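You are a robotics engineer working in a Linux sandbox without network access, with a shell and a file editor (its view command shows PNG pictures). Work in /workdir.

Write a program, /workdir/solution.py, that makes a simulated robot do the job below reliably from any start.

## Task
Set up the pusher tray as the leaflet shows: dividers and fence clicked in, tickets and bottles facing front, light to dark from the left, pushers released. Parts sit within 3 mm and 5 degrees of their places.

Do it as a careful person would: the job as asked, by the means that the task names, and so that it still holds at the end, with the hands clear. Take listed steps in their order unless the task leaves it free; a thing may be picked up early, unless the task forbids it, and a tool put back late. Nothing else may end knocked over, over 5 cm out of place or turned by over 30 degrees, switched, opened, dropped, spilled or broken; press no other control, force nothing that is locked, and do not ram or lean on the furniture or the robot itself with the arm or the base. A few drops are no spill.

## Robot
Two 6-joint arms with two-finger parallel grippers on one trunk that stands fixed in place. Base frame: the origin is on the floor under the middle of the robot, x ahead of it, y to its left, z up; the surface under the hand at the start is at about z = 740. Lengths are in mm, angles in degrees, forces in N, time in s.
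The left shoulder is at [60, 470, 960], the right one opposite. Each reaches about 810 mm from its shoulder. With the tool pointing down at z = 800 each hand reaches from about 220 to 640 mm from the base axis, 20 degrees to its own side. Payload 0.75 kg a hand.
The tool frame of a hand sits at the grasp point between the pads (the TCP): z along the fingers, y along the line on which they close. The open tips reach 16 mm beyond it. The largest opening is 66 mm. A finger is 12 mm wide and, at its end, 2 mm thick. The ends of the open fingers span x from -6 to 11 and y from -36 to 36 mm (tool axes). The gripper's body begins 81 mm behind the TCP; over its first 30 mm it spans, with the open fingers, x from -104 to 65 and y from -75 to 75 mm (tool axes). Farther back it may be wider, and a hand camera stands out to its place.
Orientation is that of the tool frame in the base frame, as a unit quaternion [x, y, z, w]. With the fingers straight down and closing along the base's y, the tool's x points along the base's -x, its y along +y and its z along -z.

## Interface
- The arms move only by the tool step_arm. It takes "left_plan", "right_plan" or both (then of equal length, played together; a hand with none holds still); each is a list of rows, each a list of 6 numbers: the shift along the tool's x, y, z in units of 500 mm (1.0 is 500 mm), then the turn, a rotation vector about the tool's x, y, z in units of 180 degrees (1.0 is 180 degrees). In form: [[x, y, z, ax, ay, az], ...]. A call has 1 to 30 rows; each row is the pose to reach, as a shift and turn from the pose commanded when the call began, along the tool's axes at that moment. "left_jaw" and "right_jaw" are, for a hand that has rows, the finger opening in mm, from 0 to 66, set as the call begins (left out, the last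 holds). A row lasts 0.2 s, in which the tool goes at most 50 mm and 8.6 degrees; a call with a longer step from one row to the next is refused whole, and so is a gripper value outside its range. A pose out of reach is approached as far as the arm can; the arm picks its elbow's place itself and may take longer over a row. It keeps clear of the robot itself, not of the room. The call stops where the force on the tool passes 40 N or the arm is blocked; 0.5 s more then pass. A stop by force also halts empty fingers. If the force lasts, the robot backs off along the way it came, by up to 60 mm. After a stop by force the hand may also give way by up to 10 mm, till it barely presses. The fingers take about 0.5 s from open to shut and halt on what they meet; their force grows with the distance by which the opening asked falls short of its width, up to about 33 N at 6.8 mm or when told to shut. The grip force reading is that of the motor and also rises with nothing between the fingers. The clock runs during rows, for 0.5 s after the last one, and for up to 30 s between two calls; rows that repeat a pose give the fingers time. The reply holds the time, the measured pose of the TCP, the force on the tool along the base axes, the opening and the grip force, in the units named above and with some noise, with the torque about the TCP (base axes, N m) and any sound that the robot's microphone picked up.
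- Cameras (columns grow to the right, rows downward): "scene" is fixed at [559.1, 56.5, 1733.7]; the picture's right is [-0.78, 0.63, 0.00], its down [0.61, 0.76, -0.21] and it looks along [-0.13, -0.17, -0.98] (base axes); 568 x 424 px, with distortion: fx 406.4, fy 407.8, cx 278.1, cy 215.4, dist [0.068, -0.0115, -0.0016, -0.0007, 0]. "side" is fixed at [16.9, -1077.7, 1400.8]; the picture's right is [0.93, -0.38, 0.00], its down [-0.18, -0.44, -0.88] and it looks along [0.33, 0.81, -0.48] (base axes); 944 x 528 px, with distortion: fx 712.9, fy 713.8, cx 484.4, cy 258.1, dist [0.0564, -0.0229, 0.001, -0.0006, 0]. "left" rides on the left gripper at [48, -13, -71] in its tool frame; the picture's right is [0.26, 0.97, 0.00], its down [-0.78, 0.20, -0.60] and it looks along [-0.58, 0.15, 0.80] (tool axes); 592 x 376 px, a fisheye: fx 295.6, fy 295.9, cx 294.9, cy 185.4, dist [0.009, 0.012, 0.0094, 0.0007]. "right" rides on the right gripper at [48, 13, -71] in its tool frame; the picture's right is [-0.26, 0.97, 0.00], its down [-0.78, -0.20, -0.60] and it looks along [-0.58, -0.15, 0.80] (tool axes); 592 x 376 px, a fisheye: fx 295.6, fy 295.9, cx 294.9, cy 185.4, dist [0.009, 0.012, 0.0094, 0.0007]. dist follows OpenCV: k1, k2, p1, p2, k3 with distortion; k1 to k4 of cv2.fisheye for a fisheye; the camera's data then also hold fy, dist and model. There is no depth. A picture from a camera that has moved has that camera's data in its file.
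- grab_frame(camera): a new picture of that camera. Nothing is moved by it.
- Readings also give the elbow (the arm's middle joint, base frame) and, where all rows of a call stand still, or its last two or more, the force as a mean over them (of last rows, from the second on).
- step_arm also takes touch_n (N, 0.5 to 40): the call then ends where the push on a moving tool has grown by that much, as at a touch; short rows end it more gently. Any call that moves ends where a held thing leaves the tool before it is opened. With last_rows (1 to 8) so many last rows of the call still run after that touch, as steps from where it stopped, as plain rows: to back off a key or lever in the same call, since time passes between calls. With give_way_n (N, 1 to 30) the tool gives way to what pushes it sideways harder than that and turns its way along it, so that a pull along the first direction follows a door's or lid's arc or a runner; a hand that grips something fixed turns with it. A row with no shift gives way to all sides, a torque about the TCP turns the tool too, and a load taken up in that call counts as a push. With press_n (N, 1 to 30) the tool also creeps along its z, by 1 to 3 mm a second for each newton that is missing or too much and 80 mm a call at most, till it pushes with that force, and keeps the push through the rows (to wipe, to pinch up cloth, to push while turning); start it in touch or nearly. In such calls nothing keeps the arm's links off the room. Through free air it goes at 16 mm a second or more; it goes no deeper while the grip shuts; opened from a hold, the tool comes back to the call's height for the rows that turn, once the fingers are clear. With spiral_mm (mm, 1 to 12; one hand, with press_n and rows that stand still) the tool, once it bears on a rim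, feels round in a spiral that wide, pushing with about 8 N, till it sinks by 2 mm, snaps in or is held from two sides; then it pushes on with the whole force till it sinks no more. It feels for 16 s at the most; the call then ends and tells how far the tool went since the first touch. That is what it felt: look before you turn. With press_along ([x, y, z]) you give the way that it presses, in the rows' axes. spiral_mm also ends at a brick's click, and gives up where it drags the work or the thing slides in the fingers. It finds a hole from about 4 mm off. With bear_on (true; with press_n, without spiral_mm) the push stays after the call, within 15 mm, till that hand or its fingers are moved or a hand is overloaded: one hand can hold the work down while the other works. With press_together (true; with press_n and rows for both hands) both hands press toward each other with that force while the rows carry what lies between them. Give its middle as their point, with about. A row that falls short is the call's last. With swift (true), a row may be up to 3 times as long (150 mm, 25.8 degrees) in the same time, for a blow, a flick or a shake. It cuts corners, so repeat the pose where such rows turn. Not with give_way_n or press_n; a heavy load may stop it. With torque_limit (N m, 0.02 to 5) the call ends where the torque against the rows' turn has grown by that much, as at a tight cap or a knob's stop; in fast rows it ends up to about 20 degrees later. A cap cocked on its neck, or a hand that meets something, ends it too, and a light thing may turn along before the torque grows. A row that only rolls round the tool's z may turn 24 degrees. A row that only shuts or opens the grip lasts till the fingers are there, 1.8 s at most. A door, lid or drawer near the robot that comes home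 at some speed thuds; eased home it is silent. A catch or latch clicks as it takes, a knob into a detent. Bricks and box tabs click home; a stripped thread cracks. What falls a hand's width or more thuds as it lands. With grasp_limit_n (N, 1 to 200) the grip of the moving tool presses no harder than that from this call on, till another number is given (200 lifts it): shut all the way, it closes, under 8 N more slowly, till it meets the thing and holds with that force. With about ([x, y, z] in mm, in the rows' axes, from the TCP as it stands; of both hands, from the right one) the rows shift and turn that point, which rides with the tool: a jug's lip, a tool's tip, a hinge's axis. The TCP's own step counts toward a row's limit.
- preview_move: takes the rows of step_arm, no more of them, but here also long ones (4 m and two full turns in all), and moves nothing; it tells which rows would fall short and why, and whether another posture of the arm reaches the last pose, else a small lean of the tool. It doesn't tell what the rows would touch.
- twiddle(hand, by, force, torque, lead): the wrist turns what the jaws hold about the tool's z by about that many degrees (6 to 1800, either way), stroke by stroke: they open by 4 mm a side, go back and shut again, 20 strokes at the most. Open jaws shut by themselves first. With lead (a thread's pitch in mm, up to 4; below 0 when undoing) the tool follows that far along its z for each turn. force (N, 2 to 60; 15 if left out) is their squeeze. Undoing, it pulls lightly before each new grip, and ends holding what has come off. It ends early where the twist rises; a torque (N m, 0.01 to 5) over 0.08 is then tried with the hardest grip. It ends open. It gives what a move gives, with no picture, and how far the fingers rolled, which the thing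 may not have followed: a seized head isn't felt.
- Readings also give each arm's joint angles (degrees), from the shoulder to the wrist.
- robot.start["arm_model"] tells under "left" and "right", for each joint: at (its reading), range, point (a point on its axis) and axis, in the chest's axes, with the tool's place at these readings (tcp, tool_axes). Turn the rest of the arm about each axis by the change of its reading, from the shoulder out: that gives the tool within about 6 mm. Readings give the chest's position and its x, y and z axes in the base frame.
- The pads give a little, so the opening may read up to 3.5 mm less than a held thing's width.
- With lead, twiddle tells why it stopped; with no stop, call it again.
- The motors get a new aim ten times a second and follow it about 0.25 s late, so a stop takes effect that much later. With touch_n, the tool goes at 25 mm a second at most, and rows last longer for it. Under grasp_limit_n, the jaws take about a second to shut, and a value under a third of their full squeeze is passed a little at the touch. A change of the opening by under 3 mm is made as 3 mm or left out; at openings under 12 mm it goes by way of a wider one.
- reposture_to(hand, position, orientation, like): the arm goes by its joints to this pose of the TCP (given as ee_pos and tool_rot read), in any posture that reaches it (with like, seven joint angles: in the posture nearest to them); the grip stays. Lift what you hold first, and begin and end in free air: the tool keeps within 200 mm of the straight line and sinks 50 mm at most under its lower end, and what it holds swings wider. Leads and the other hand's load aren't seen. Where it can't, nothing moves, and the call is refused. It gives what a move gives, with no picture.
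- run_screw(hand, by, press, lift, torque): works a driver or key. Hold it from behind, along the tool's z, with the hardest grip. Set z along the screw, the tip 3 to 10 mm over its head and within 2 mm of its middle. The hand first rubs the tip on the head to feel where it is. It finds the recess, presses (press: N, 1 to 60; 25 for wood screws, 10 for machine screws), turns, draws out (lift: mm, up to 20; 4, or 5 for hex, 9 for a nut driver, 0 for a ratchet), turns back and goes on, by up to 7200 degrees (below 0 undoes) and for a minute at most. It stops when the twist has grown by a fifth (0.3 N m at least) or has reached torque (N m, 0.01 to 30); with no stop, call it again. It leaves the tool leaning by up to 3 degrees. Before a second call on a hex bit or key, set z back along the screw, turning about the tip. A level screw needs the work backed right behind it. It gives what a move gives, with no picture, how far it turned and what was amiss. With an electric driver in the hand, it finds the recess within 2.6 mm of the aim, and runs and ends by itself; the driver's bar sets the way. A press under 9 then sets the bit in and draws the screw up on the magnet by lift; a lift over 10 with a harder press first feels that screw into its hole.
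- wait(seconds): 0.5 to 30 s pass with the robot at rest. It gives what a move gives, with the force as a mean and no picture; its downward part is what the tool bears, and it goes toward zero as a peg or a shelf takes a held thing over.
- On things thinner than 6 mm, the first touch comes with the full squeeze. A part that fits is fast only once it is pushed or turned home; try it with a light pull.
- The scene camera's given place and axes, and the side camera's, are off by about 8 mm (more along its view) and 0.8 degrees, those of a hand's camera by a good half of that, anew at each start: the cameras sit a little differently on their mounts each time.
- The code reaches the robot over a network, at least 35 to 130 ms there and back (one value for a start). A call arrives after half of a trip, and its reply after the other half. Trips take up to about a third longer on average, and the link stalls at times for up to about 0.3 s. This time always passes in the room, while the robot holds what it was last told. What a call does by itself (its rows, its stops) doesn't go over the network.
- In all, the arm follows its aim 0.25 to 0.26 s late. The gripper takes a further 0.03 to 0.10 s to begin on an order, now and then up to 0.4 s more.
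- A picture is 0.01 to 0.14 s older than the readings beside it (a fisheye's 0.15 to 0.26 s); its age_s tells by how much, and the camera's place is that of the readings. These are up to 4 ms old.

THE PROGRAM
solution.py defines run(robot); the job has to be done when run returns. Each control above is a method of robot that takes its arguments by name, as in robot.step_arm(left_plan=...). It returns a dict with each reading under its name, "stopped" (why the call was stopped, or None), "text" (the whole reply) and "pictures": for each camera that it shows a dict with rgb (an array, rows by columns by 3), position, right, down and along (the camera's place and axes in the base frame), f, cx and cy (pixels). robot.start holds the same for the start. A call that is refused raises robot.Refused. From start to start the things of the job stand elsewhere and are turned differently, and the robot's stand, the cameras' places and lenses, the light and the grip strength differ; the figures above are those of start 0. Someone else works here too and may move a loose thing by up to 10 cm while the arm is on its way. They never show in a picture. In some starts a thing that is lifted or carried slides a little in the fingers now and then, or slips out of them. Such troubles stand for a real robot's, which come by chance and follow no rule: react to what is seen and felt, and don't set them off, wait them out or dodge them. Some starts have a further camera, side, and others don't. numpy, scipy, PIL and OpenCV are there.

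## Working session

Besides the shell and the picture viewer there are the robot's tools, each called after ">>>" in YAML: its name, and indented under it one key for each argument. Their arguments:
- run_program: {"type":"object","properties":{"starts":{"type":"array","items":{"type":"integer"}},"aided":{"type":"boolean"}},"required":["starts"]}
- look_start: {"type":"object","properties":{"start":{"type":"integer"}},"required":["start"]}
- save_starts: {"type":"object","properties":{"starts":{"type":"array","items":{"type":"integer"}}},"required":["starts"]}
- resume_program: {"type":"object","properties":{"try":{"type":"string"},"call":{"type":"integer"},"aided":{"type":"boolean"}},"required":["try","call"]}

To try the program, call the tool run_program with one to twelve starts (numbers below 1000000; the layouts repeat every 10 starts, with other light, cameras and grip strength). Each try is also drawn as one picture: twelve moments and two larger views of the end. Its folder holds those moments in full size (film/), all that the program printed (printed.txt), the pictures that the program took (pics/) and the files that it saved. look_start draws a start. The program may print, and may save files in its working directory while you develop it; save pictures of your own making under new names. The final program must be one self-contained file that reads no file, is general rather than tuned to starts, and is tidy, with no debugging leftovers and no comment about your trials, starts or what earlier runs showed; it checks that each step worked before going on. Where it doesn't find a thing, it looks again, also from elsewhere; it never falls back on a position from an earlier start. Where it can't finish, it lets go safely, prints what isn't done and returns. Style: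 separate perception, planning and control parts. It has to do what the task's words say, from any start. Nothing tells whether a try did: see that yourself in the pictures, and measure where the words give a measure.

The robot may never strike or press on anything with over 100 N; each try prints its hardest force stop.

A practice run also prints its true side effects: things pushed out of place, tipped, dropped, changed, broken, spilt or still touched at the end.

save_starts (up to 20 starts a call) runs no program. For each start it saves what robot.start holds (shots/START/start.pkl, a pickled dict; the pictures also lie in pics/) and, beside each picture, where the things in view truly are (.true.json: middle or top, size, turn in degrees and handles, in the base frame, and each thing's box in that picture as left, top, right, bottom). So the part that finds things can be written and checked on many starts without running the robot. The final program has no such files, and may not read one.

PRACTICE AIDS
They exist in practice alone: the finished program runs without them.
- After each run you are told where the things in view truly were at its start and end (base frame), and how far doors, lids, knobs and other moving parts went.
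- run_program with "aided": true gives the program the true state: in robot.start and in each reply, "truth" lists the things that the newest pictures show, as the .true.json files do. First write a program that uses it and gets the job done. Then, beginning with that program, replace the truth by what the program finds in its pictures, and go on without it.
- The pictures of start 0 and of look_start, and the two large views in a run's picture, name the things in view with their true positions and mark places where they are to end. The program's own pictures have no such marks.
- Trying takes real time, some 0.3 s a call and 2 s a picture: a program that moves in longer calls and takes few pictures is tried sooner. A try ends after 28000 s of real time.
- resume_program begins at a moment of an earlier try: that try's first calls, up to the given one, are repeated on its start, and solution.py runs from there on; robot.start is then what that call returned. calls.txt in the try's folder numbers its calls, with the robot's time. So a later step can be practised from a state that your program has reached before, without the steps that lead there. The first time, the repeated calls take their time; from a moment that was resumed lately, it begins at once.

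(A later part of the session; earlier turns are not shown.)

```bash
cd /workdir && cat src/i_job.py
```

```text
# ======================================================================================
# Control: the job
# ======================================================================================

PAD = shift(2.7, 0, 8)      # the middle of the pads, in the tool's frame
# Where a part is aimed at each try, along and across itself.
TRIES = ((0, 0), (0, 0), (-2.5, 0), (2.5, 0), (0, -2), (0, 2), (-6, 0), (0, 0), (6, 0))
MOST_TROUBLES = 14


class Job:
    """Carries out the leaflet's steps, checking each one."""

    def __init__(self, robot):
        self.robot = robot
        self.hands = [Hand(robot, side) for side in ("left", "right")]
        self.scene = None
        self.out = []       # the hands that are out over the table
        self.stocked = self.inspected = False
        self.troubles = 0

    # ---------------------------------------------------------------- getting ready

    def calibrate_camera(self, hand):
        """Learn the place of a hand's camera from pictures of its fingers."""
        best = 0.0
        for heading in (0, 35, -25):
            hand.settle_in(hand.posture(pointing(450, hand.sign * 330, 1130, hand.sign * heading, 60)))
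            shots = []
            for opening in (WIDE, 30.0):
                hand.grip(opening)
                shots.append((hand.look(masked=False), hand.opening))
            mount, share = calibrate_mount(hand.side, shots)
            if share > best:
                hand.mount, best = mount, share
            if best > 0.7:
                break
        hand.move(parking(hand), jaw=WIDE)

    def find_tray(self):
        view = View(self.robot.grab_frame(camera="scene")["pictures"]["scene"])
        guess = likely_places([view], TRAY, shift(400, -50, TABLE), (200, 200), np.arange(-48, 49, 4), 1, 5.0, 1.2)
        return upright(locate([view], TRAY, guess[0][0], (10, 10, 10, 1, 1, 4), reach=3).pose, TABLE)

    def calibrate(self):
        """Learn the errors of the cameras and arms, and the tray's place, from pictures of the tray."""
        for hand in self.hands:
            self.calibrate_camera(hand)
        sightings, rough = [], self.find_tray()
        tray = rough
        for used, hand in enumerate(self.hands, 1):
            seen, self.out = [], [hand]
            for tool in overview_poses(hand, carry(tray, (0, 0, TRAY_TOP)), 9):
                hand.move(tool)
                view, guess = hand.look(), tray
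                if len(seen) < 2:
                    half = 60 + 50 * self.troubles
                    guess = likely_places([view], TRAY, tray, (half, half), np.arange(-half, half + 1, 15) / 5, 1,
                                          4.0, 4.0)[0][0]
                fit = locate([view], TRAY, guess, (15, 15, 15, 4, 4, 4), reach=20)
                if fit.share > 0.75 - 0.1 * min(self.troubles, 2):
                    seen.append((view, fit.pose))
                    sightings.append((hand, hand.angles, inverse(hand.tool) @ fit.pose))
                    links, tray = calibrate_arms(self.hands[:used], sightings, rough)
                    for each in links:
                        each.links = links[each]
            hand.move(parking(hand))
            if len(seen) < 4:
                raise Trouble("the %s camera does not find the tray" % hand.side)
            hand.balance = colour_balance(seen)
        if not self.troubles and norm((self.find_tray() - rough)[:2, 3]) > 8:
            raise Trouble("the tray has been moved")
        self.scene, self.out = Scene(tray), []

    def scan(self, hand, variant):
        """Pictures of a hand's half of the table."""
        self.use(hand)
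        views = []
        for tool in survey_poses(hand, variant):
            self.travel(hand, tool, jaw=WIDE)
            views.append(hand.look())
        return views

    def survey(self):
        """Find all parts and tell their shades."""
        views = {hand: [] for hand in self.hands}
        for variant in range(2 * self.troubles, 2 * self.troubles + 2):
            for hand in self.hands:
                views[hand] += self.scan(hand, variant)
            missing = self.scene.take_stock([(views[hand], *HALVES[hand.side]) for hand in self.hands],
                                            max(0.85 ** variant, 0.5))
            if not missing and self.scene.sort_shades(sum(views.values(), [])):
                self.stocked = True
                return
        raise Trouble("not all parts were made out: " + (", ".join(missing) or "their shades"))

    # ---------------------------------------------------------------- moving about

    def use(self, *hands):
        """Make way for the given hands."""
        for other in self.out:
            if other not in hands:
                self.travel(other, parking(other))
        self.out = list(hands)

    def travel(self, hand, end, jaw=None, room=14.0):
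        route = plan_route(hand, hand.tool, end, extent(hand, jaw), self.scene.solids(hand.load), room)
        for goal in route:
            hand.move(goal, pace=22.0 if hand.load else 35.0, jaw=jaw if goal is end else None)

    def step_back(self, hand, tool):
        """Look with open fingers at what lies under a pose of the tool."""
        self.travel(hand, standoff(hand, tool, gripper_points(WIDE), self.scene.solids()), jaw=WIDE)
        return hand.look()

    def overview(self, point, count=5):
        """Pictures of a point from several sides."""
        for hand in sorted(self.hands, key=lambda each: norm(each.links.shoulder - point)):
            views = []
            for tool in overview_poses(hand, point, count):
                self.use(hand)
                self.travel(hand, tool, jaw=WIDE)
                views.append(hand.look())
            if views:
                break
        return views

    # ---------------------------------------------------------------- picking

    def identify(self, thing):
        """Have a square look at a thing's front or back."""
        hand, tool = plan_reading(self.hands, self.scene, thing) or (None, None)
        views = []
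        if hand:
            self.use(hand)
            self.travel(hand, tool, jaw=WIDE)
            views = [hand.look()]
            self.measure(views, thing, 12)
        self.scene.face(views, thing)

    def measure(self, views, thing, reach):
        """Bring the pose of a loose thing up to date."""
        size = reach / 3
        fit = self.scene.measure(views, thing, (size, size, 1.5, 0.5, 0.5, size * (2 if thing.shape is BOTTLE else 0.8)),
                                 reach)
        if fit.share < 0.35:
            thing.lose()
            raise Trouble("the %s is not where it was" % thing)
        thing.pose = fit.pose

    def pick(self, transfer):
        """Take hold of a thing and lift it."""
        hand, thing, grasp = transfer.hand, transfer.thing, transfer.grasp
        self.use(hand)
        views = [self.step_back(hand, thing.pose @ grasp.tool)]
        self.measure(views, thing, 12)
        for other in self.scene.loose():
            if other is not thing and norm(other.middle - thing.middle) < 170 and self.scene.is_gone(views, other):
                other.lose()
                raise Trouble("the %s is not where it was" % other)
        hand.grip(min(grasp.jaw + 18, WIDE), 1)
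        self.travel(hand, shift(z=34) @ thing.pose @ grasp.tool, room=1.0)
        self.measure(views + [hand.look()], thing, 5)
        hand.move(shift(z=22) @ thing.pose @ grasp.tool, pace=6.0, jaw=max(grasp.jaw, 16.0))
        hand.move(thing.pose @ grasp.tool, pace=6.0, within=2.0)
        if grasp.by_edges:
            hand.move(shift(z=-8) @ thing.pose @ grasp.tool, pace=2.5, free=False)
        thing.tried.append((hand, grasp.tool))
        self.close_on(transfer, thing.pose)
        hand.move(shift(z=25) @ hand.tool, pace=7.0)

    def close_on(self, transfer, refuge):
        """Shut the fingers on a thing, which can be set down at the given pose if need be."""
        hand, thing, grasp = transfer.hand, transfer.thing, transfer.grasp
        held = grasp.squared(inverse(thing.pose) @ hand.tool)
        hand.grip(0.0, 8 if grasp.by_edges else 5, grasp_limit_n=10.0 if grasp.by_edges else 200.0)
        if hand.opening < (grasp.jaw - 22 if grasp.by_edges else EMPTY):
            raise Trouble("the %s hand has missed the %s" % (hand.side, thing))
        hand.load, hand.grasp, hand.refuge = thing, held, (refuge, grasp.jaw)

    def hand_over(self, transfer):
        """Hold a thing out to the other hand, which takes it by its top."""
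        scene, giver, thing, onward = self.scene, transfer.hand, transfer.thing, transfer.onward
        taker, views = onward.hand, []
        self.travel(giver, scene.tray @ transfer.place @ giver.grasp)
        thing.pose, scene.holder = giver.tool @ inverse(giver.grasp), gripper_solids(giver.tool, giver.opening)
        self.use(taker, giver)
        for back, jaw, reach in ((75, WIDE, 16), (32, 34.0, 8)):
            self.travel(taker, within_reach(taker, thing.pose @ onward.grasp.tool @ shift(z=-back)), jaw, 1.0)
            views.append(taker.look())
            fit = scene.measure(views, thing, (3, 3, 3, 2, 2, 2), reach)
            thing.pose = fit.pose if fit.share > 0.45 else thing.pose
        taker.move(thing.pose @ onward.grasp.tool, pace=5.0, jaw=24.0, within=2.0)
        self.close_on(onward, scene.tray @ onward.place)
        giver.load = None
        giver.grip(transfer.grasp.jaw)
        giver.move(giver.tool @ shift(z=-50), pace=7.0)
        scene.holder = gripper_solids(taker.tool, taker.opening)
        self.use(taker)
        scene.holder = []

    def look_at_load(self, hand):
        """Measure how a bottle or a ticket sits in the fingers; gives the picture, with the load masked."""
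        view, thing, best = hand.look(), hand.load, None
        for size, reach in ((1, 8), (3, 20)) if thing.shape in LABELS else ():
            if best is None or best.share < 0.7:
                spread = (2 * size, 0.4, 2 * size, 0.4, 1.5 * size ** 1.5, 2.0 * size if thing.shape is BOTTLE else 0.4)
                fit = locate([view], thing.shape, hand.tool @ inverse(hand.grasp), spread, (), reach, hand.tool @ PAD)
                best = fit if best is None or fit.share > best.share + 0.1 else best
        if best and best.share > 0.6:
            hand.grasp = inverse(best.pose) @ hand.tool
        thing.pose = hand.tool @ inverse(hand.grasp)
        view.hide(thing.shape.screens(thing.pose))
        return view

    # ---------------------------------------------------------------- placing

    def sight_tray(self, views, load=None):
        """The tray's pose as a hand finds it from where it is."""
        for chosen in (views, views[-1:]):
            fit = self.scene.measure_tray(chosen, load)
            if fit.share > 0.55:
                return fit.pose
        if fit.share < 0.3 and fit.looked_for > 120:
            raise Trouble("the tray is not where it was")
        return self.scene.tray

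    def put(self, transfer, for_good):
        """Carry the held thing to its slot, lower it in and let go."""
        hand, thing, slot, place = transfer.hand, transfer.thing, transfer.slot, transfer.place
        tray = self.scene.tray
        if thing.shape is BOTTLE:
            self.travel(hand, within_reach(hand, tray @ slot.hover(30) @ place @ hand.grasp))
        else:
            self.travel(hand, standoff(hand, tray @ slot.hover() @ place @ hand.grasp, extent(hand),
                                       self.scene.solids(thing), 30.0))
        views = [self.look_at_load(hand)]
        tray = self.sight_tray(views, thing)
        if thing.shape is not BOTTLE:
            self.travel(hand, within_reach(hand, tray @ slot.hover(20) @ place @ hand.grasp))
        highest = 0.0
        for along, across in TRIES:
            aim = place @ (shift(0, along) if thing.shape is BOTTLE else shift(along, across))
            hand.move(tray @ slot.hover(11) @ aim @ hand.grasp, pace=5.0)
            views.append(self.look_at_load(hand))
            tray = self.sight_tray(views[-2:], thing)
            excess = self.lower(hand, slot, tray, aim @ hand.grasp)
            # A part that has slid down in the fingers stops too high; it is in if it sinks lower than at other tries.
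            if self.click_in(hand) if for_good and slot.clicks else excess < np.clip(highest - 3, slot.play, 14):
                break
            highest = max(highest, excess)
            hand.move(at_height(hand.tool, (tray @ slot.hover(16) @ place @ hand.grasp)[2, 3]), pace=5.0)
        else:
            raise Trouble("the %s does not go in" % thing)
        hand.refuge, thing.tried = (self.scene.tray @ place, transfer.grasp.jaw), []
        thing.slot = slot if for_good else None
        self.check_placed(self.let_go(hand), thing)

    def lower(self, hand, slot, tray, tool):
        """Lower the held thing toward a pose of the tool in the tray; tells by how much it stops too high."""
        goal, inside = tray @ tool, tray @ slot.hover(-8) @ tool
        hand.heard = ""
        hand.move(tray @ slot.hover(4) @ tool, pace=3.0)
        if not slot.clicks:
            hand.move(inside, pace=2.5, free=False)
        if slot.clicks or hand.tool[2, 3] < inside[2, 3] + 3.8:
            if slot.behind:
                hand.move(tray @ shift(slot.behind, 0, 5) @ tool, pace=6.0)
                hand.move(tray @ shift(0, 0, 4) @ tool, pace=4.0, free=False)
            hand.move(shift(z=0.8) @ goal, pace=2.2, free=False)
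        hand.press(3.0 if slot.clicks else 1.5)
        return hand.tool[2, 3] - goal[2, 3]

    def click_in(self, hand):
        """Press harder and harder on a rail; tells whether it was heard to snap in."""
        for force in (8.0, 14.0, 20.0, 25.0):
            if "snap" not in hand.heard:
                hand.press(force)
        return "snap" in hand.heard

    def set_down(self, hand):
        """Set the held thing down at its refuge and let go."""
        thing, place = hand.load, hand.refuge[0]
        if norm((hand.tool - place @ hand.grasp)[:3, 3]) > 6:
            self.travel(hand, shift(z=28) @ place @ hand.grasp)
            self.look_at_load(hand)
            hand.move(shift(z=18) @ place @ hand.grasp, pace=5.0, within=1.5)
            hand.move(shift(z=0.5) @ place @ hand.grasp, pace=2.5, free=False)
            hand.press(1.5)
        self.measure([self.let_go(hand)], thing, 12)

    def let_go(self, hand):
        """Open the fingers on a thing that has reached its refuge, and draw back; gives a picture of it."""
        hand.press(0.0, hold=1)
        thing, hand.load, tool = hand.load, None, hand.tool
        thing.pose, jaw = hand.refuge
        hand.grip(jaw)
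        hand.move(shift(z=34) @ hand.tool, pace=7.0)
        return self.step_back(hand, tool)

    def check_placed(self, view, thing):
        """See that a thing sits in the tray where it is known to be; if it doesn't, it counts as loose."""
        tray, place = self.sight_tray([view]), inverse(self.scene.tray) @ thing.pose
        if thing.slot and thing.shape not in LABELS:
            return
        spread = {TICKET: (3, 1.5, 3, 1, 5, 1), BOTTLE: (3, 2, 1, 1, 1, 3)}.get(thing.shape, (3, 1, 1, 0.5, 0.5, 0.5))
        fit = self.scene.measure([view], thing, spread, guess=tray @ place)
        if fit.share < 0.3 and fit.looked_for > 20:
            thing.lose()
            raise Trouble("the %s is not where it was put" % thing)
        if thing.shape is TICKET and (abs(fit.x[4]) > 6 or fit.x[2] > 3):
            thing.pose, thing.slot = self.scene.tray @ inverse(tray) @ fit.pose, None
            raise Trouble("the %s sits askew" % thing)

    def advance(self):
        """Make the next move toward filling the tray."""
        transfer, goal = choose_transfer(self.hands, self.scene)
        if goal and not transfer.thing.faced:
            return self.identify(transfer.thing)
        while transfer:
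            self.pick(transfer)
            if transfer.onward:
                self.hand_over(transfer)
                transfer = transfer.onward
            if transfer.slot is None:
                transfer.hand.refuge = (self.scene.tray @ transfer.place, transfer.grasp.jaw)
                return self.set_down(transfer.hand)
            self.put(transfer, transfer.slot is goal)
            transfer = goal not in (None, transfer.slot) and plan_transfer(self.hands, self.scene, transfer.thing, goal)

    def release(self, lane):
        """Draw a pusher off its catch, lead it up to the bottles and let it go."""
        hand, lean, first, x, last = plan_release(self.hands, self.scene, lane)
        self.use(hand)
        grasp = pusher_grasp(PUSHER_PARKED, lane, first, lean)
        tray = self.sight_tray([self.step_back(hand, self.scene.tray @ grasp)])
        hand.grip(pusher_jaw(lean) + 4, 1)
        self.travel(hand, within_reach(hand, shift(z=62) @ tray @ grasp))
        hand.move(shift(z=20) @ tray @ grasp, pace=10.0)
        hand.move(tray @ grasp, pace=5.0)
        hand.grip(0.0, 6, grasp_limit_n=15.0)
        if 24 < hand.opening < 40:
            held = shift(*(hand.tool - tray @ grasp)[:3, 3])
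            hand.move(*(held @ tray @ pusher_grasp(*values, lean) for values in
                        np.linspace((PUSHER_PARKED, lane, first), (x, lane, last), 4)[1:]), pace=5.0, free=False)
        hand.grip(pusher_jaw(lean))
        hand.move(within_reach(hand, tray @ shift(8, 0, 20) @ inverse(tray) @ hand.tool), pace=5.0)
        hand.move(within_reach(hand, shift(z=45) @ hand.tool), pace=10.0)
        if self.scene.pusher_share([self.step_back(hand, tray @ grasp)], lane) > 0.6:
            raise Trouble("a pusher is still drawn back")
        self.scene.note_release(lane)

    def inspect(self):
        """Look over the finished tray."""
        self.scene.review(self.overview(carry(self.scene.tray, (-30, 0, TRAY_TOP)), 4))
        self.inspected = not self.scene.lost()

    # ---------------------------------------------------------------- after a mishap

    def free_hand(self, hand):
        """Put down what a hand still holds, and lift the hand clear; gives the place where it was."""
        thing = hand.load
        if thing and hand.opening > EMPTY:
            try:
                if hand.tool[2, 3] < (hand.refuge[0] @ hand.grasp)[2, 3] - 6:
                    hand.move(shift(z=20) @ hand.tool, pace=5.0)
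                self.set_down(hand)
            except Trouble:
                pass
        if hand.load:
            thing.pose, hand.load = hand.tool @ inverse(hand.grasp), None
            thing.lose()
        place = hand.tool[:3, 3]
        if place[2] < OVER_ALL or len(self.out) > 1:
            hand.grip(min(hand.opening + 8, WIDE))
            hand.move(within_reach(hand, hand.tool @ shift(z=-40) if place[2] > OVER_ALL else shift(z=30) @ hand.tool),
                      pace=8.0)
            hand.move(within_reach(hand, at_height(hand.tool, max(OVER_ALL, hand.tool[2, 3]))), pace=15.0)
        hand.move(parking(hand), jaw=WIDE)
        hand.settle_in(hand.posture(parking(hand)))
        return place

    def search(self, views, centre, half):
        """Search pictures for what is lost, and look closer where there may be something; gives all the pictures."""
        scene, taken = self.scene, list(views)
        scene.review(views)
        for thing in scene.lost():
            place = scene.find_again(views, thing, centre, half, 3.0)
            if place is not None:
                closer = self.overview(place)
                scene.find_again(closer, thing, place[:2], (50, 50), max(1.0 - 0.5 * thing.searches, -2.0))
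                thing.searches += 1
                taken += closer
        return taken

    def look_again(self, place):
        """Look over the surroundings of a place; if parts have gone astray, look over the table and sort them anew."""
        scene = self.scene
        views = self.search(self.overview(np.r_[place[:2], TABLE + 20]), place[:2], (140, 140))
        for hand in sorted(self.hands, key=lambda each: norm(HALVES[each.side][0] - place[:2])):
            centre, half = HALVES[hand.side]
            if scene.lost() or any(thing.mixed and (np.abs(thing.middle[:2] - centre) < half).all() for thing in scene.things):
                views += self.search(self.scan(hand, self.troubles), centre, half)
        for thing in scene.lost():
            if thing.lost and norm(thing.middle[:2] - place[:2]) > 60:
                views += self.search(self.overview(np.r_[thing.middle[:2], TABLE + 20]), thing.middle[:2], (140, 140))
        if scene.lost():
            views += self.search(self.overview(carry(scene.tray, (0, 0, 40))), scene.tray[:2, 3], (140, 140))
        if scene.lost():
            raise Trouble("the %s cannot be found" % scene.lost()[0])
        for shape in {thing.shape for thing in scene.things if thing.mixed}:
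            scene.sort_anew(views, shape)

    def free_hands(self):
        """Bring both hands back empty, first the one that holds nothing; gives the place where one of them was."""
        place = None
        if self.scene:
            self.scene.holder = []
        for hand in sorted(self.out, key=lambda each: bool(each.load)):
            place = self.free_hand(hand)
            self.out.remove(hand)
        return place

    def recover(self):
        place = self.free_hands()
        if self.stocked:
            lost = self.scene.lost()
            self.look_again(lost[0].middle if lost else self.scene.tray[:3, 3] if place is None else place)

    # ---------------------------------------------------------------- the whole

    def step(self):
        """Do the next thing that is to be done; tells whether there was one."""
        if self.scene is None:
            self.calibrate()
        elif not self.stocked:
            self.survey()
        elif self.scene.lost():
            self.look_again(self.scene.lost()[0].middle)
        elif open_slots(self.scene):
            self.advance()
        elif self.scene.parked:
            self.release(self.scene.parked[0])
        elif not self.inspected:
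            self.inspect()
        else:
            self.use()
            return False
        return True

    def carry_out(self):
        trouble = None
        while self.troubles <= MOST_TROUBLES:
            try:
                if trouble:
                    self.recover()
                    trouble = None
                if not self.step():
                    return
            except (Trouble, self.robot.Refused) as error:
                print("Trouble:", error)
                trouble, self.troubles = error, self.troubles + 1
        self.give_up()

    def give_up(self):
        try:
            self.free_hands()
        except (Trouble, self.robot.Refused) as error:
            print("The hand is not clear:", error)
        things, parked = (self.scene.things, self.scene.parked) if self.scene else ([], LANES)
        undone = [slot.name for slot in SLOTS if all(thing.slot is not slot for thing in things)]
        print("Not done:", ", ".join(undone + ["release of %d pushers" % len(parked)] * bool(parked)) or "last check")


def run(robot):
    Job(robot).carry_out()
```

```bash
cd /workdir && cat src/a_geometry.py src/b_kin.py src/c_view.py
```

```text
import copy
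import itertools

import cv2
import numpy as np
from scipy import ndimage
from scipy.optimize import linear_sum_assignment
from scipy.spatial.transform import Rotation


# ======================================================================================
# Geometry: poses are 4 x 4 matrices, lengths are in mm and angles in degrees
# ======================================================================================

def turn(vector):
    """Rotation matrix of a rotation vector."""
    return cv2.Rodrigues(np.radians(np.asarray(vector, float)))[0]


def turn_vector(matrix):
    return Rotation.from_matrix(matrix[:3, :3]).as_rotvec(degrees=True)


def pose(position=(0, 0, 0), rotation=None):
    matrix = np.eye(4)
    matrix[:3, 3] = position
    if rotation is not None:
        matrix[:3, :3] = rotation
    return matrix


def shift(x=0.0, y=0.0, z=0.0):
    return pose((x, y, z))


def spin(x=0.0, y=0.0, z=0.0):
    return pose(rotation=turn((x, y, z)))


def nudge(six):
    """Pose of a shift and a rotation vector."""
    return pose(six[:3], turn(six[3:6]))


def as_six(matrix):
    return np.r_[matrix[:3, 3], turn_vector(matrix)]


def inverse(matrix):
    return pose(-matrix[:3, :3].T @ matrix[:3, 3], matrix[:3, :3].T)


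def carry(matrix, points):
    return np.asarray(points, float) @ matrix[:3, :3].T + matrix[:3, 3]


def flat_pose(x, y, z, yaw):
    return pose((x, y, z), turn((0, 0, yaw)))


def yaw_of(matrix):
    return np.degrees(np.arctan2(matrix[1, 0], matrix[0, 0]))


def wrap(angle, period=360.0):
    return (angle + period / 2) % period - period / 2


def unit(vectors):
    return vectors / (np.linalg.norm(vectors, axis=-1, keepdims=True) + 1e-12)


def norm(vector):
    return float(np.linalg.norm(vector))


def angle_between(first, second):
    return np.degrees(np.arccos(np.clip(first @ second / (norm(first) * norm(second)), -1, 1)))


def angle_about(axis, first, second):
    """The turn about a unit axis that takes one direction nearest to another."""
    return np.degrees(np.arctan2(np.linalg.det([axis, first, second]), first @ second - (axis @ first) * (axis @ second)))


def jacobian(function, x, step=1e-3):
    """Value and forward-difference derivative of a vector function."""
    value = function(x)
    columns = [(function(x + step * e) - value) / step for e in np.eye(len(x))]
    return value, np.stack(columns, axis=-1)


def box_corners(low, high):
    return np.array(list(itertools.product(*zip(low, high))), float)


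def hull_points(corners, spacing=6.0):
    """Points along the lines between all corners of a convex body, thinned out to about the given spacing."""
    corners = np.asarray(corners, float)
    points = np.concatenate([corners] + [np.linspace(a, b, 2 + int(2 * norm(b - a) / spacing))
                                         for a, b in itertools.combinations(corners, 2)])
    first = np.unique(np.round(points / spacing), axis=0, return_index=True)[1]
    return points[np.union1d(first, np.arange(len(corners)))]


FINGERS_DOWN = pose(rotation=np.diag([-1.0, 1.0, -1.0]))


def pointing(x, y, z, heading=0.0, pitch=0.0):
    """Pose of a tool whose fingers point down and, by the pitch, ahead along the heading."""
    return shift(x, y, z) @ spin(z=heading) @ spin(y=-pitch) @ FINGERS_DOWN


class Linkage:
    """Kinematics of one arm, built from the robot's own description of it."""

    def __init__(self, model, chest):
        moving = [i for i, (low, high) in enumerate(model["range"]) if high > low]
        self.moving = moving
        self.home = np.array(model["at"])[moving]
        self.limits = np.array(model["range"])[moving]
        self.points = carry(chest, np.array(model["point"])[moving])
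        self.axes = unit(np.array(model["axis"])[moving] @ chest[:3, :3].T)
        left, _, right = np.linalg.svd(np.array(model["tool_axes"]).T)
        self.home_tool = chest @ pose(model["tcp"], left @ right)
        self.shoulder = self.points[1]
        self.wrist_back = norm(self.home_tool[:3, 3] - self.points[4])

    def with_errors(self, errors):
        """The same arm with joint offsets (6), longer links (2), a displaced tool (6) and base (6)."""
        other = copy.deepcopy(self)
        other.home = self.home - errors[0:6]
        for length, first, last, carried in ((errors[6], 1, 2, 2), (errors[7], 2, 4, 3)):
            growth = length * unit(self.points[last] - self.points[first])
            other.points[carried:] += growth
            other.home_tool[:3, 3] += growth
        base = pose(self.shoulder) @ nudge(errors[14:20]) @ pose(-self.shoulder)
        other.points, other.axes = carry(base, other.points), self.axes @ base[:3, :3].T
        other.home_tool = base @ other.home_tool @ nudge(errors[8:14])
        return other

    def chain(self, angles):
        """Tool pose, and a point on the axis of each joint with the axis's direction."""
        moved = np.eye(4)
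        points, axes = np.empty((6, 3)), np.empty((6, 3))
        for i in range(6):
            points[i] = carry(moved, self.points[i])
            axes[i] = moved[:3, :3] @ self.axes[i]
            rotation = turn(self.axes[i] * (angles[i] - self.home[i]))
            moved = moved @ pose(self.points[i] - rotation @ self.points[i], rotation)
        return moved @ self.home_tool, points, axes

    def forward(self, angles):
        return self.chain(angles)[0]

    def rates(self, angles):
        """Tool pose, and the tool's shift and turn (base axes) for a degree of each joint."""
        tool, points, axes = self.chain(angles)
        return tool, np.vstack([np.radians(np.cross(axes, tool[:3, 3] - points)).T, axes.T])

    def estimate(self, goal):
        """Joint angles, in closed form, with the elbow and the wrist bent the way that they are at the start."""
        (base, shoulder, elbow, _, wrist, _), axes = self.points, self.axes
        change, moved = np.zeros(6), goal @ inverse(self.home_tool)
        wanted = carry(moved, wrist)
        change[0] = angle_about(axes[0], wrist - base, wanted - base)
        wanted = base + turn(-change[0] * axes[0]) @ (wanted - base) - shoulder
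        upper, lower = norm(elbow - shoulder), norm(wrist - elbow)
        bend = np.degrees(np.arccos(np.clip((wanted @ wanted - upper ** 2 - lower ** 2) / (2 * upper * lower), -1, 1)))
        now = angle_about(axes[2], elbow - shoulder, wrist - elbow)
        change[2] = np.sign(now) * bend - now
        change[1] = angle_about(axes[1], elbow - shoulder + turn(change[2] * axes[2]) @ (wrist - elbow), wanted)
        rest = (turn(change[0] * axes[0]) @ turn(change[1] * axes[1]) @ turn(change[2] * axes[2])).T @ moved[:3, :3]
        change[3] = angle_about(axes[3], axes[5], rest @ axes[5])
        change[4] = angle_about(axes[4], axes[5], turn(-change[3] * axes[3]) @ rest @ axes[5])
        rest = (turn(change[3] * axes[3]) @ turn(change[4] * axes[4])).T @ rest
        change[5] = angle_about(axes[5], axes[4], rest @ axes[4])
        return wrap(self.home + change)

    def solve(self, goal, angles):
        """Joint angles that reach the goal, from ones that nearly do."""
        for _ in range(12):
            tool, rates = self.rates(angles)
            miss = np.r_[goal[:3, 3] - tool[:3, 3], turn_vector(goal[:3, :3] @ tool[:3, :3].T)]
            if np.abs(miss).max() < 2e-3:
                break
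            step = np.linalg.solve(rates.T @ rates + 1e-4 * np.eye(6), rates.T @ miss)
            angles = angles + step / max(1.0, np.abs(step).max() / 20)
        return angles

    def stretch(self, tool):
        """Distance from the shoulder to the wrist."""
        return norm(tool[:3, 3] - self.wrist_back * tool[:3, 2] - self.shoulder)


# ======================================================================================
# Perception: cameras and fitting of edge models
# ======================================================================================

BLOOM = 0.25    # pixels by which bright areas spill over their edges


class View:
    """One picture with its lens model.

    `blocked` marks the pixels that the fingers and their load hide, and `balance` holds the gains
    of red, green and blue that take out the camera's colour cast and exposure.
    """

    def __init__(self, picture, balance=(1.0, 1.0, 1.0)):
        self.rgb = np.ascontiguousarray(picture["rgb"][..., :3], np.uint8)
        self.size = np.array(self.rgb.shape[1::-1])
        self.focal = np.array([picture["f"], picture.get("fy", picture["f"])])
        self.centre = np.array([picture["cx"], picture["cy"]])
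        self.dist = np.r_[picture.get("dist", []), np.zeros(5)][:5]
        self.fisheye = picture.get("model") == "fisheye"
        left, _, right = np.linalg.svd(np.c_[picture["right"], picture["down"], picture["along"]])
        self.stated = pose(picture["position"], left @ right)
        self.pose = self.stated
        self.blocked = np.zeros(self.rgb.shape[:2], np.uint8)
        self.smooth = cv2.GaussianBlur(self.rgb.astype(np.float32), (0, 0), 0.7)
        self.balance = np.array(balance, np.float32)
        grey, tint = self.smooth.mean(axis=2), self.balance / self.balance.mean()
        gain = np.float32(max(200 / (np.percentile(grey, 97) + 1), 1))      # for dark pictures
        red, green, blue = gain * np.minimum(self.smooth * tint, 255 * tint.min()).transpose(2, 0, 1)
        pale = gain * self.smooth[..., 0]
        self.images = {"grey": gain * grey, "pale": pale, "warm": red - blue, "red": np.maximum(red - 2 * green + blue, 15),
                       "warm or pale": np.dstack([red - blue, 0.4 * pale]),
                       "not blue": 40 * np.tanh((1.07 * red - blue) / (0.14 * red + 6))}

    def colours(self, pixels):
        """The balanced colours of those pixels that show; a channel at its limit is taken to lie beyond it."""
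        values = sample(self.smooth, pixels)[self.shows(pixels)]
        return np.where(values < 251, values * self.balance, 285 * self.balance.mean())

    def project(self, points):
        """Pixels of points given in the camera's frame."""
        k = self.dist
        if self.fisheye:
            radius = np.hypot(points[..., 0], points[..., 1]) + 1e-9
            angle = np.arctan2(radius, points[..., 2])
            a2 = np.minimum(angle * angle, 2.5)
            bent = angle * (1 + a2 * (k[0] + a2 * (k[1] + a2 * (k[2] + a2 * k[3]))))
            return points[..., :2] * (bent / radius)[..., None] * self.focal + self.centre
        depth = np.maximum(points[..., 2], 1.0)
        x, y = points[..., 0] / depth, points[..., 1] / depth
        r2 = np.minimum(x * x + y * y, 2.0)
        gain = 1 + r2 * (k[0] + r2 * (k[1] + r2 * k[4]))
        bent = np.stack([x * gain + 2 * k[2] * x * y + k[3] * (r2 + 2 * x * x),
                         y * gain + k[2] * (r2 + 2 * y * y) + 2 * k[3] * x * y], axis=-1)
        return bent * self.focal + self.centre

    def rays(self, pixels):
        """Directions in the room along which the given pixels look."""
        wanted = (np.asarray(pixels, float) - self.centre) / self.focal
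        flat = wanted.copy()
        for _ in range(10):
            radius = np.linalg.norm(flat, axis=-1, keepdims=True) + 1e-9
            if self.fisheye:
                rays = np.concatenate([flat * np.sin(radius) / radius, np.cos(radius)], axis=-1)
            else:
                rays = unit(np.concatenate([flat, np.ones_like(radius)], axis=-1))
            flat += wanted - (self.project(1000 * rays) - self.centre) / self.focal
        return rays @ self.pose[:3, :3].T

    def on_level(self, pixels, height):
        """Points at a given height that the pixels show."""
        rays = self.rays(pixels)
        return self.pose[:3, 3] + rays * (height - self.pose[2, 3]) / np.minimum(rays[..., 2:], -1e-3)

    def pixels(self, points, frame=None):
        """Pixels of points given in the room, or in a frame that stands in the room."""
        to_camera = inverse(self.pose) if frame is None else inverse(self.pose) @ frame
        return self.project(carry(to_camera, points))

    def cover(self, bodies, margin=3):
        """The pixels of convex bodies, given by their corners in the camera's frame, with a margin."""
        mask = np.zeros(self.rgb.shape[:2], np.uint8)
        parts = np.linspace(0, 1, 17)[:, None]
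        for corners in bodies:
            middle = unit(unit(corners).mean(axis=0))
            across = np.linalg.svd(middle[None])[2][1:]
            flat = (corners @ across.T / np.maximum(corners @ middle, 1.0)[:, None]).astype(np.float32)
            ring = corners[cv2.convexHull(flat, returnPoints=False)[:, 0]]
            outline = np.concatenate([a + parts * (b - a) for a, b in zip(ring, np.roll(ring, -1, axis=0))])
            cv2.fillPoly(mask, [np.round(self.project(outline)).astype(np.int32)], 1)
        return cv2.dilate(mask, cv2.getStructuringElement(cv2.MORPH_ELLIPSE, (2 * margin + 1,) * 2))

    def hide(self, boxes):
        """Mark what lies behind boxes (frame, low corner, high corner) as blocked."""
        self.blocked = self.blocked | self.cover([carry(inverse(self.pose) @ frame, box_corners(low, high))
                                                  for frame, low, high in boxes], 5)

    def without(self, known):
        """A copy in which the edges of known things (shape, pose) are blocked, so that they speak for nothing else."""
        other, parts = copy.copy(self), np.linspace(0, 1, 9)[:, None]
        other.blocked = self.blocked.copy()
        for shape, place in known:
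            for start, end, _, _ in (edge for edges in shape.layers for edge in edges.listed):
                line = self.pixels(np.array(start) + parts * np.subtract(end, start), place)
                cv2.polylines(other.blocked, [np.round(line).astype(np.int32)], False, 1, 3)
        return other

    def shows(self, pixels, border=3):
        """Which pixels lie in the picture and are not blocked."""
        inside = ((pixels > border) & (pixels < self.size - 1 - border)).all(axis=-1)
        index = np.clip(np.round(pixels), 0, self.size - 1).astype(int)
        return inside & (self.blocked[index[..., 1], index[..., 0]] == 0)


def sample(image, pixels):
    """Bilinear values of an image at an array of pixels."""
    flat = np.asarray(pixels, np.float32).reshape(-1, 2)
    width = 512
    padded = np.zeros((-(-max(len(flat), 1) // width) * width, 2), np.float32)
    padded[:len(flat)] = flat
    values = cv2.remap(image, padded.reshape(-1, width, 2), None, cv2.INTER_LINEAR,
                       borderMode=cv2.BORDER_REPLICATE)
    values = values.reshape((-1,) + image.shape[2:])[:len(flat)]
    return values.reshape(pixels.shape[:-1] + image.shape[2:])


class Edges:
    """Points along the straight edges of a thing, in the thing's own frame, as one kind of image shows them.

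    An edge is (start, end, bright, faces): `bright` points to its brighter side, and `faces` holds
    the normal of a face that has to be in view, and optionally of one that has to be turned away.
    `boxes` are parts of the thing that can hide the edges.
    """

    def __init__(self, image, edges, spacing=4.0, boxes=()):
        self.image, self.listed = image, edges
        self.boxes = [(np.eye(4), np.array(low, float), np.array(high, float)) for low, high in boxes]
        rows = []
        for start, end, bright, faces in edges:
            start, end = np.array(start, float), np.array(end, float)
            count = max(1, int(round(norm(end - start) / spacing)))
            seen, unseen = (list(faces) + [(0, 0, 0)] * 2)[:2]
            for part in (np.arange(count) + 0.5) / count:
                rows.append(np.r_[start + part * (end - start), unit(end - start), bright, seen, unseen])
        self.rows = np.array(rows)

    points = property(lambda self: self.rows[:, 0:3])
    along = property(lambda self: self.rows[:, 3:6])
    bright = property(lambda self: self.rows[:, 6:9])

    def facing(self, eye):
        """Which points show as an edge from the given place."""
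        sight = unit(eye - self.points)
        seen, unseen = self.rows[:, 9:12], self.rows[:, 12:15]
        toward, away = (sight * seen).sum(axis=1), (sight * unseen).sum(axis=1)
        return np.where(unseen.any(axis=1), (toward > 0) & (away < 0), (toward > 0.04) | ~seen.any(axis=1))


def box_outline(low, high, sign=1.0, skip=()):
    """The edges that can form the outline of a box; sign 1 for a box darker than what lies behind."""
    corners = np.array([low, high], float)
    edges = []
    for axis in range(3):
        a, b = (axis + 1) % 3, (axis + 2) % 3
        for i in (0, 1):
            for j in (0, 1):
                start, first, second = corners[0].copy(), np.zeros(3), np.zeros(3)
                start[a], start[b] = corners[i, a], corners[j, b]
                end = start.copy()
                end[axis] = corners[1, axis]
                first[a], second[b] = 2 * i - 1, 2 * j - 1
                for seen, unseen in ((first, second), (second, first)):
                    if not any((seen == s).all() or (unseen == s).all() for s in np.array(skip).reshape(-1, 3)):
                        edges.append((start, end, sign * (first + second), (seen, unseen)))
    return edges


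def top_outline(low, high, height):
    """The edges of a level rectangle that is brighter than what lies round it."""
    (x0, y0), (x1, y1) = low, high
    ring = np.array([(x0, y0, height), (x1, y0, height), (x1, y1, height), (x0, y1, height)], float)
    return [(a, b, unit(np.cross((0, 0, 1), b - a)), [(0, 0, 1)]) for a, b in zip(ring, np.roll(ring, -1, axis=0))]


def cylinder_outline(radius, bottom, top, sides=20):
    """The edges that can form the outline of a dark upright cylinder."""
    def outward(angle):
        return turn((0, 0, angle))[:, 0]

    edges, up, half = [], np.array([0.0, 0.0, 1.0]), 180.0 / sides
    for angle in np.arange(sides) * 2 * half:
        out = outward(angle)
        middle, aside = radius * out, np.cross(up, out)
        for sense in (1, -1):
            edges.append((middle + (bottom + 2) * up, middle + (top - 2) * up, out,
                          [outward(angle + sense * half), outward(angle - sense * half)]))
        for faces in ([up, out], [out, up]):
            edges.append((middle + top * up - aside, middle + top * up + aside, out + up, faces))
        edges.append((middle + bottom * up - aside, middle + bottom * up + aside, out - up, [out]))
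    return edges


def hidden_by(boxes, eye, points):
    """Which points lie behind one of the boxes (frame, low corner, high corner)."""
    hidden = np.zeros(len(points), bool)
    for frame, low, high in boxes:
        back = inverse(frame)
        origin = carry(back, eye)
        way = carry(back, points) - origin
        way[np.abs(way) < 1e-9] = 1e-9
        first, second = (low - origin) / way, (high - origin) / way
        enter, leave = np.minimum(first, second).max(axis=1), np.maximum(first, second).min(axis=1)
        hidden |= (enter < leave) & (leave > 0) & (enter < 1 - 4 / np.linalg.norm(way, axis=1))
    return hidden


def edge_pixels(view, edges, placed, boxes=()):
    """Indices, pixels and bright-side normals of the edge points in view; `placed` maps to the camera."""
    eye = inverse(placed)[:3, 3]
    pixels = view.project(carry(placed, edges.points))
    index = np.flatnonzero(edges.facing(eye) & view.shows(pixels))
    index = index[~hidden_by(edges.boxes + list(boxes), eye, edges.points[index])]
    pixels, points = pixels[index], edges.points[index]
    along = view.project(carry(placed, points + 0.1 * edges.along[index])) - pixels
    normals = unit(along[:, ::-1] * [-1, 1])
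    aside = view.project(carry(placed, points + 0.1 * edges.bright[index])) - pixels
    return index, pixels, normals * np.sign((aside * normals).sum(axis=1))[:, None]


def find_steps(image, pixels, normals, reach):
    """Offset along each normal to the best rise of any of the image's layers within reach, and its steepness."""
    offsets = np.arange(-reach - 0.5, reach + 0.6, 0.5)
    profile = sample(image, pixels[:, None] + normals[:, None] * offsets[None, :, None])
    slope = np.atleast_3d(profile[:, 2:] - profile[:, :-2]).max(axis=2)
    peaks = (slope[:, 1:-1] >= slope[:, :-2]) & (slope[:, 1:-1] >= slope[:, 2:])
    liking = np.sqrt(np.maximum(slope[:, 1:-1], 0)) * peaks * (1 - 0.4 * (offsets[2:-2] / reach) ** 2)
    best, row = liking.argmax(axis=1) + 1, np.arange(len(pixels))
    before, top, after = slope[row, best - 1], slope[row, best], slope[row, best + 1]
    between = np.clip(0.5 * (before - after) / np.minimum(before - 2 * top + after, -1e-6), -1, 1)
    return offsets[best + 1] + 0.5 * between + BLOOM, np.where(liking.max(axis=1) > 0, top, 0.0)


class Fit:
    """Result of an edge fit: parameters, what the picture tells of them, and the share of points found."""

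    def __init__(self, x, information, found, looked_for):
        self.x, self.information, self.found, self.looked_for = x, information, found, looked_for
        self.share = found / max(looked_for, 1)


def fit_edges(parts, spread, x=None, reaches=(12, 8, 5, 3, 2, 2), least_step=4.0):
    """Fit parameters so that edge models lie on the edges in pictures.

    A part is (view, edges, place, boxes); place(x) maps the edges' frame to the camera's.
    `spread` holds the standard deviations of the parameters about zero, or their covariance.
    """
    spread = np.asarray(spread, float)
    prior = np.linalg.inv(spread) if spread.ndim == 2 else np.diag(spread ** -2.0)
    x = np.zeros(len(prior)) if x is None else np.array(x, float)
    information, found, looked_for = 0 * prior, 0, 0
    for reach in reaches:
        matches, looked_for = [], 0
        for view, edges, place, boxes in parts:
            index, pixels, normals = edge_pixels(view, edges, place(x), boxes)
            looked_for += len(index)
            if len(index):
                offset, steepness = find_steps(view.images[edges.image], pixels, normals, reach)
                good = steepness > least_step
                matches.append((view, place, edges.points[index[good]], normals[good],
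                                (pixels + normals * offset[:, None])[good]))
        if sum(len(match[2]) for match in matches) < 6:
            return Fit(x, 0 * prior, 0, looked_for)

        def misses(values):
            return np.concatenate([((view.project(carry(place(values), points)) - targets) * normals).sum(axis=1)
                                   for view, place, points, normals, targets in matches])

        miss, slopes = jacobian(misses, x)
        noise = 0.5 + 0.25 * reach
        step = np.zeros(len(x))
        for _ in range(4):
            weight = 1 / (1 + ((miss + slopes @ step) / (0.2 * reach)) ** 2) ** 2 / noise ** 2
            information = slopes.T @ (slopes * weight[:, None])
            step = -np.linalg.solve(information + prior, slopes.T @ (miss * weight) + prior @ x)
        x = x + step
        found = int((np.abs(miss + slopes @ step) < 0.8).sum())
    return Fit(x, information, found, looked_for)


def soft_slopes(view, image, blur):
    """Direction of the slope of an image at each pixel, faded where the slope is weak or hidden."""
    soft = cv2.GaussianBlur(np.atleast_3d(view.images[image])[..., 0], (0, 0), blur)
    slopes = np.dstack([cv2.Sobel(soft, cv2.CV_32F, 1, 0), cv2.Sobel(soft, cv2.CV_32F, 0, 1)]) / 8
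    slopes /= np.linalg.norm(slopes, axis=2, keepdims=True) + 6.0 / blur
    slopes[view.blocked > 0] = 0
    return slopes


def sweep(view, shape, rest, frame, half, yaws, step, blur):
    """How well a picture supports a thing at each place of a grid in a frame's x-y plane, for each yaw.

    `rest` is its pose over such a place. Gives the grid's coordinates, the summed support and the
    number of edge points in view.
    """
    xs, ys = (np.arange(-int(size / step), int(size / step) + 1) * step for size in half)
    pad = int(np.linalg.norm(carry(rest, shape.skin)[:, :2], axis=1).max() / step) + 3
    wide = np.stack(np.meshgrid(*(np.arange(-pad, len(v) + pad) * step + v[0] for v in (xs, ys)), indexing="ij"), -1)
    to_camera = inverse(view.pose) @ frame
    eye = inverse(to_camera)[:3, 3]
    support, count = np.zeros((2, len(yaws), len(xs), len(ys)), np.float32)
    for edges in shape.layers:
        slopes = soft_slopes(view, edges.image, blur)
        rows = Edges(edges.image, edges.listed, shape.coarse).rows.reshape(-1, 5, 3) @ rest[:3, :3].T
        rows[:, 0] += rest[:3, 3]
        levels = np.round(rows[:, 0, 2])
        for level in np.unique(levels):
            points = np.dstack([wide, np.full(wide.shape[:2], level)])
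            pixels = view.project(carry(to_camera, points))
            slope = sample(slopes, pixels)
            # The image's slope as a direction in the frame, square to the line of sight.
            rise = np.stack([((view.project(carry(to_camera, points + axis)) - pixels) * slope).sum(axis=-1)
                             for axis in np.eye(3)], axis=-1)
            rise = (unit(rise) * np.linalg.norm(slope, axis=-1, keepdims=True)).astype(np.float32)
            sight = unit(eye - points).astype(np.float32)
            twist, shown = np.cross(sight, rise), view.shows(pixels)
            for k, yaw in enumerate(yaws):
                chosen = rows[levels == level] @ turn((0, 0, yaw)).T
                for point, along, bright, seen, unseen in chosen.astype(np.float32):
                    i, j = pad + np.round(point[:2] / step).astype(int)
                    window = np.s_[i:i + len(xs), j:j + len(ys)]
                    valid = shown[window] & (np.abs(sight[window] @ along) < 0.97)
                    if seen.any():
                        valid &= sight[window] @ seen > 0.04
                    if unseen.any():
                        valid &= sight[window] @ unseen < -0.02
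                    agreement = (twist[window] @ along) * np.sign(sight[window] @ np.cross(bright, along))
                    agreement /= np.sqrt(np.maximum(1 - (sight[window] @ along) ** 2, 0.05))
                    support[k] += valid * agreement * np.abs(agreement)
                    count[k] += valid
    return xs, ys, support, count
```

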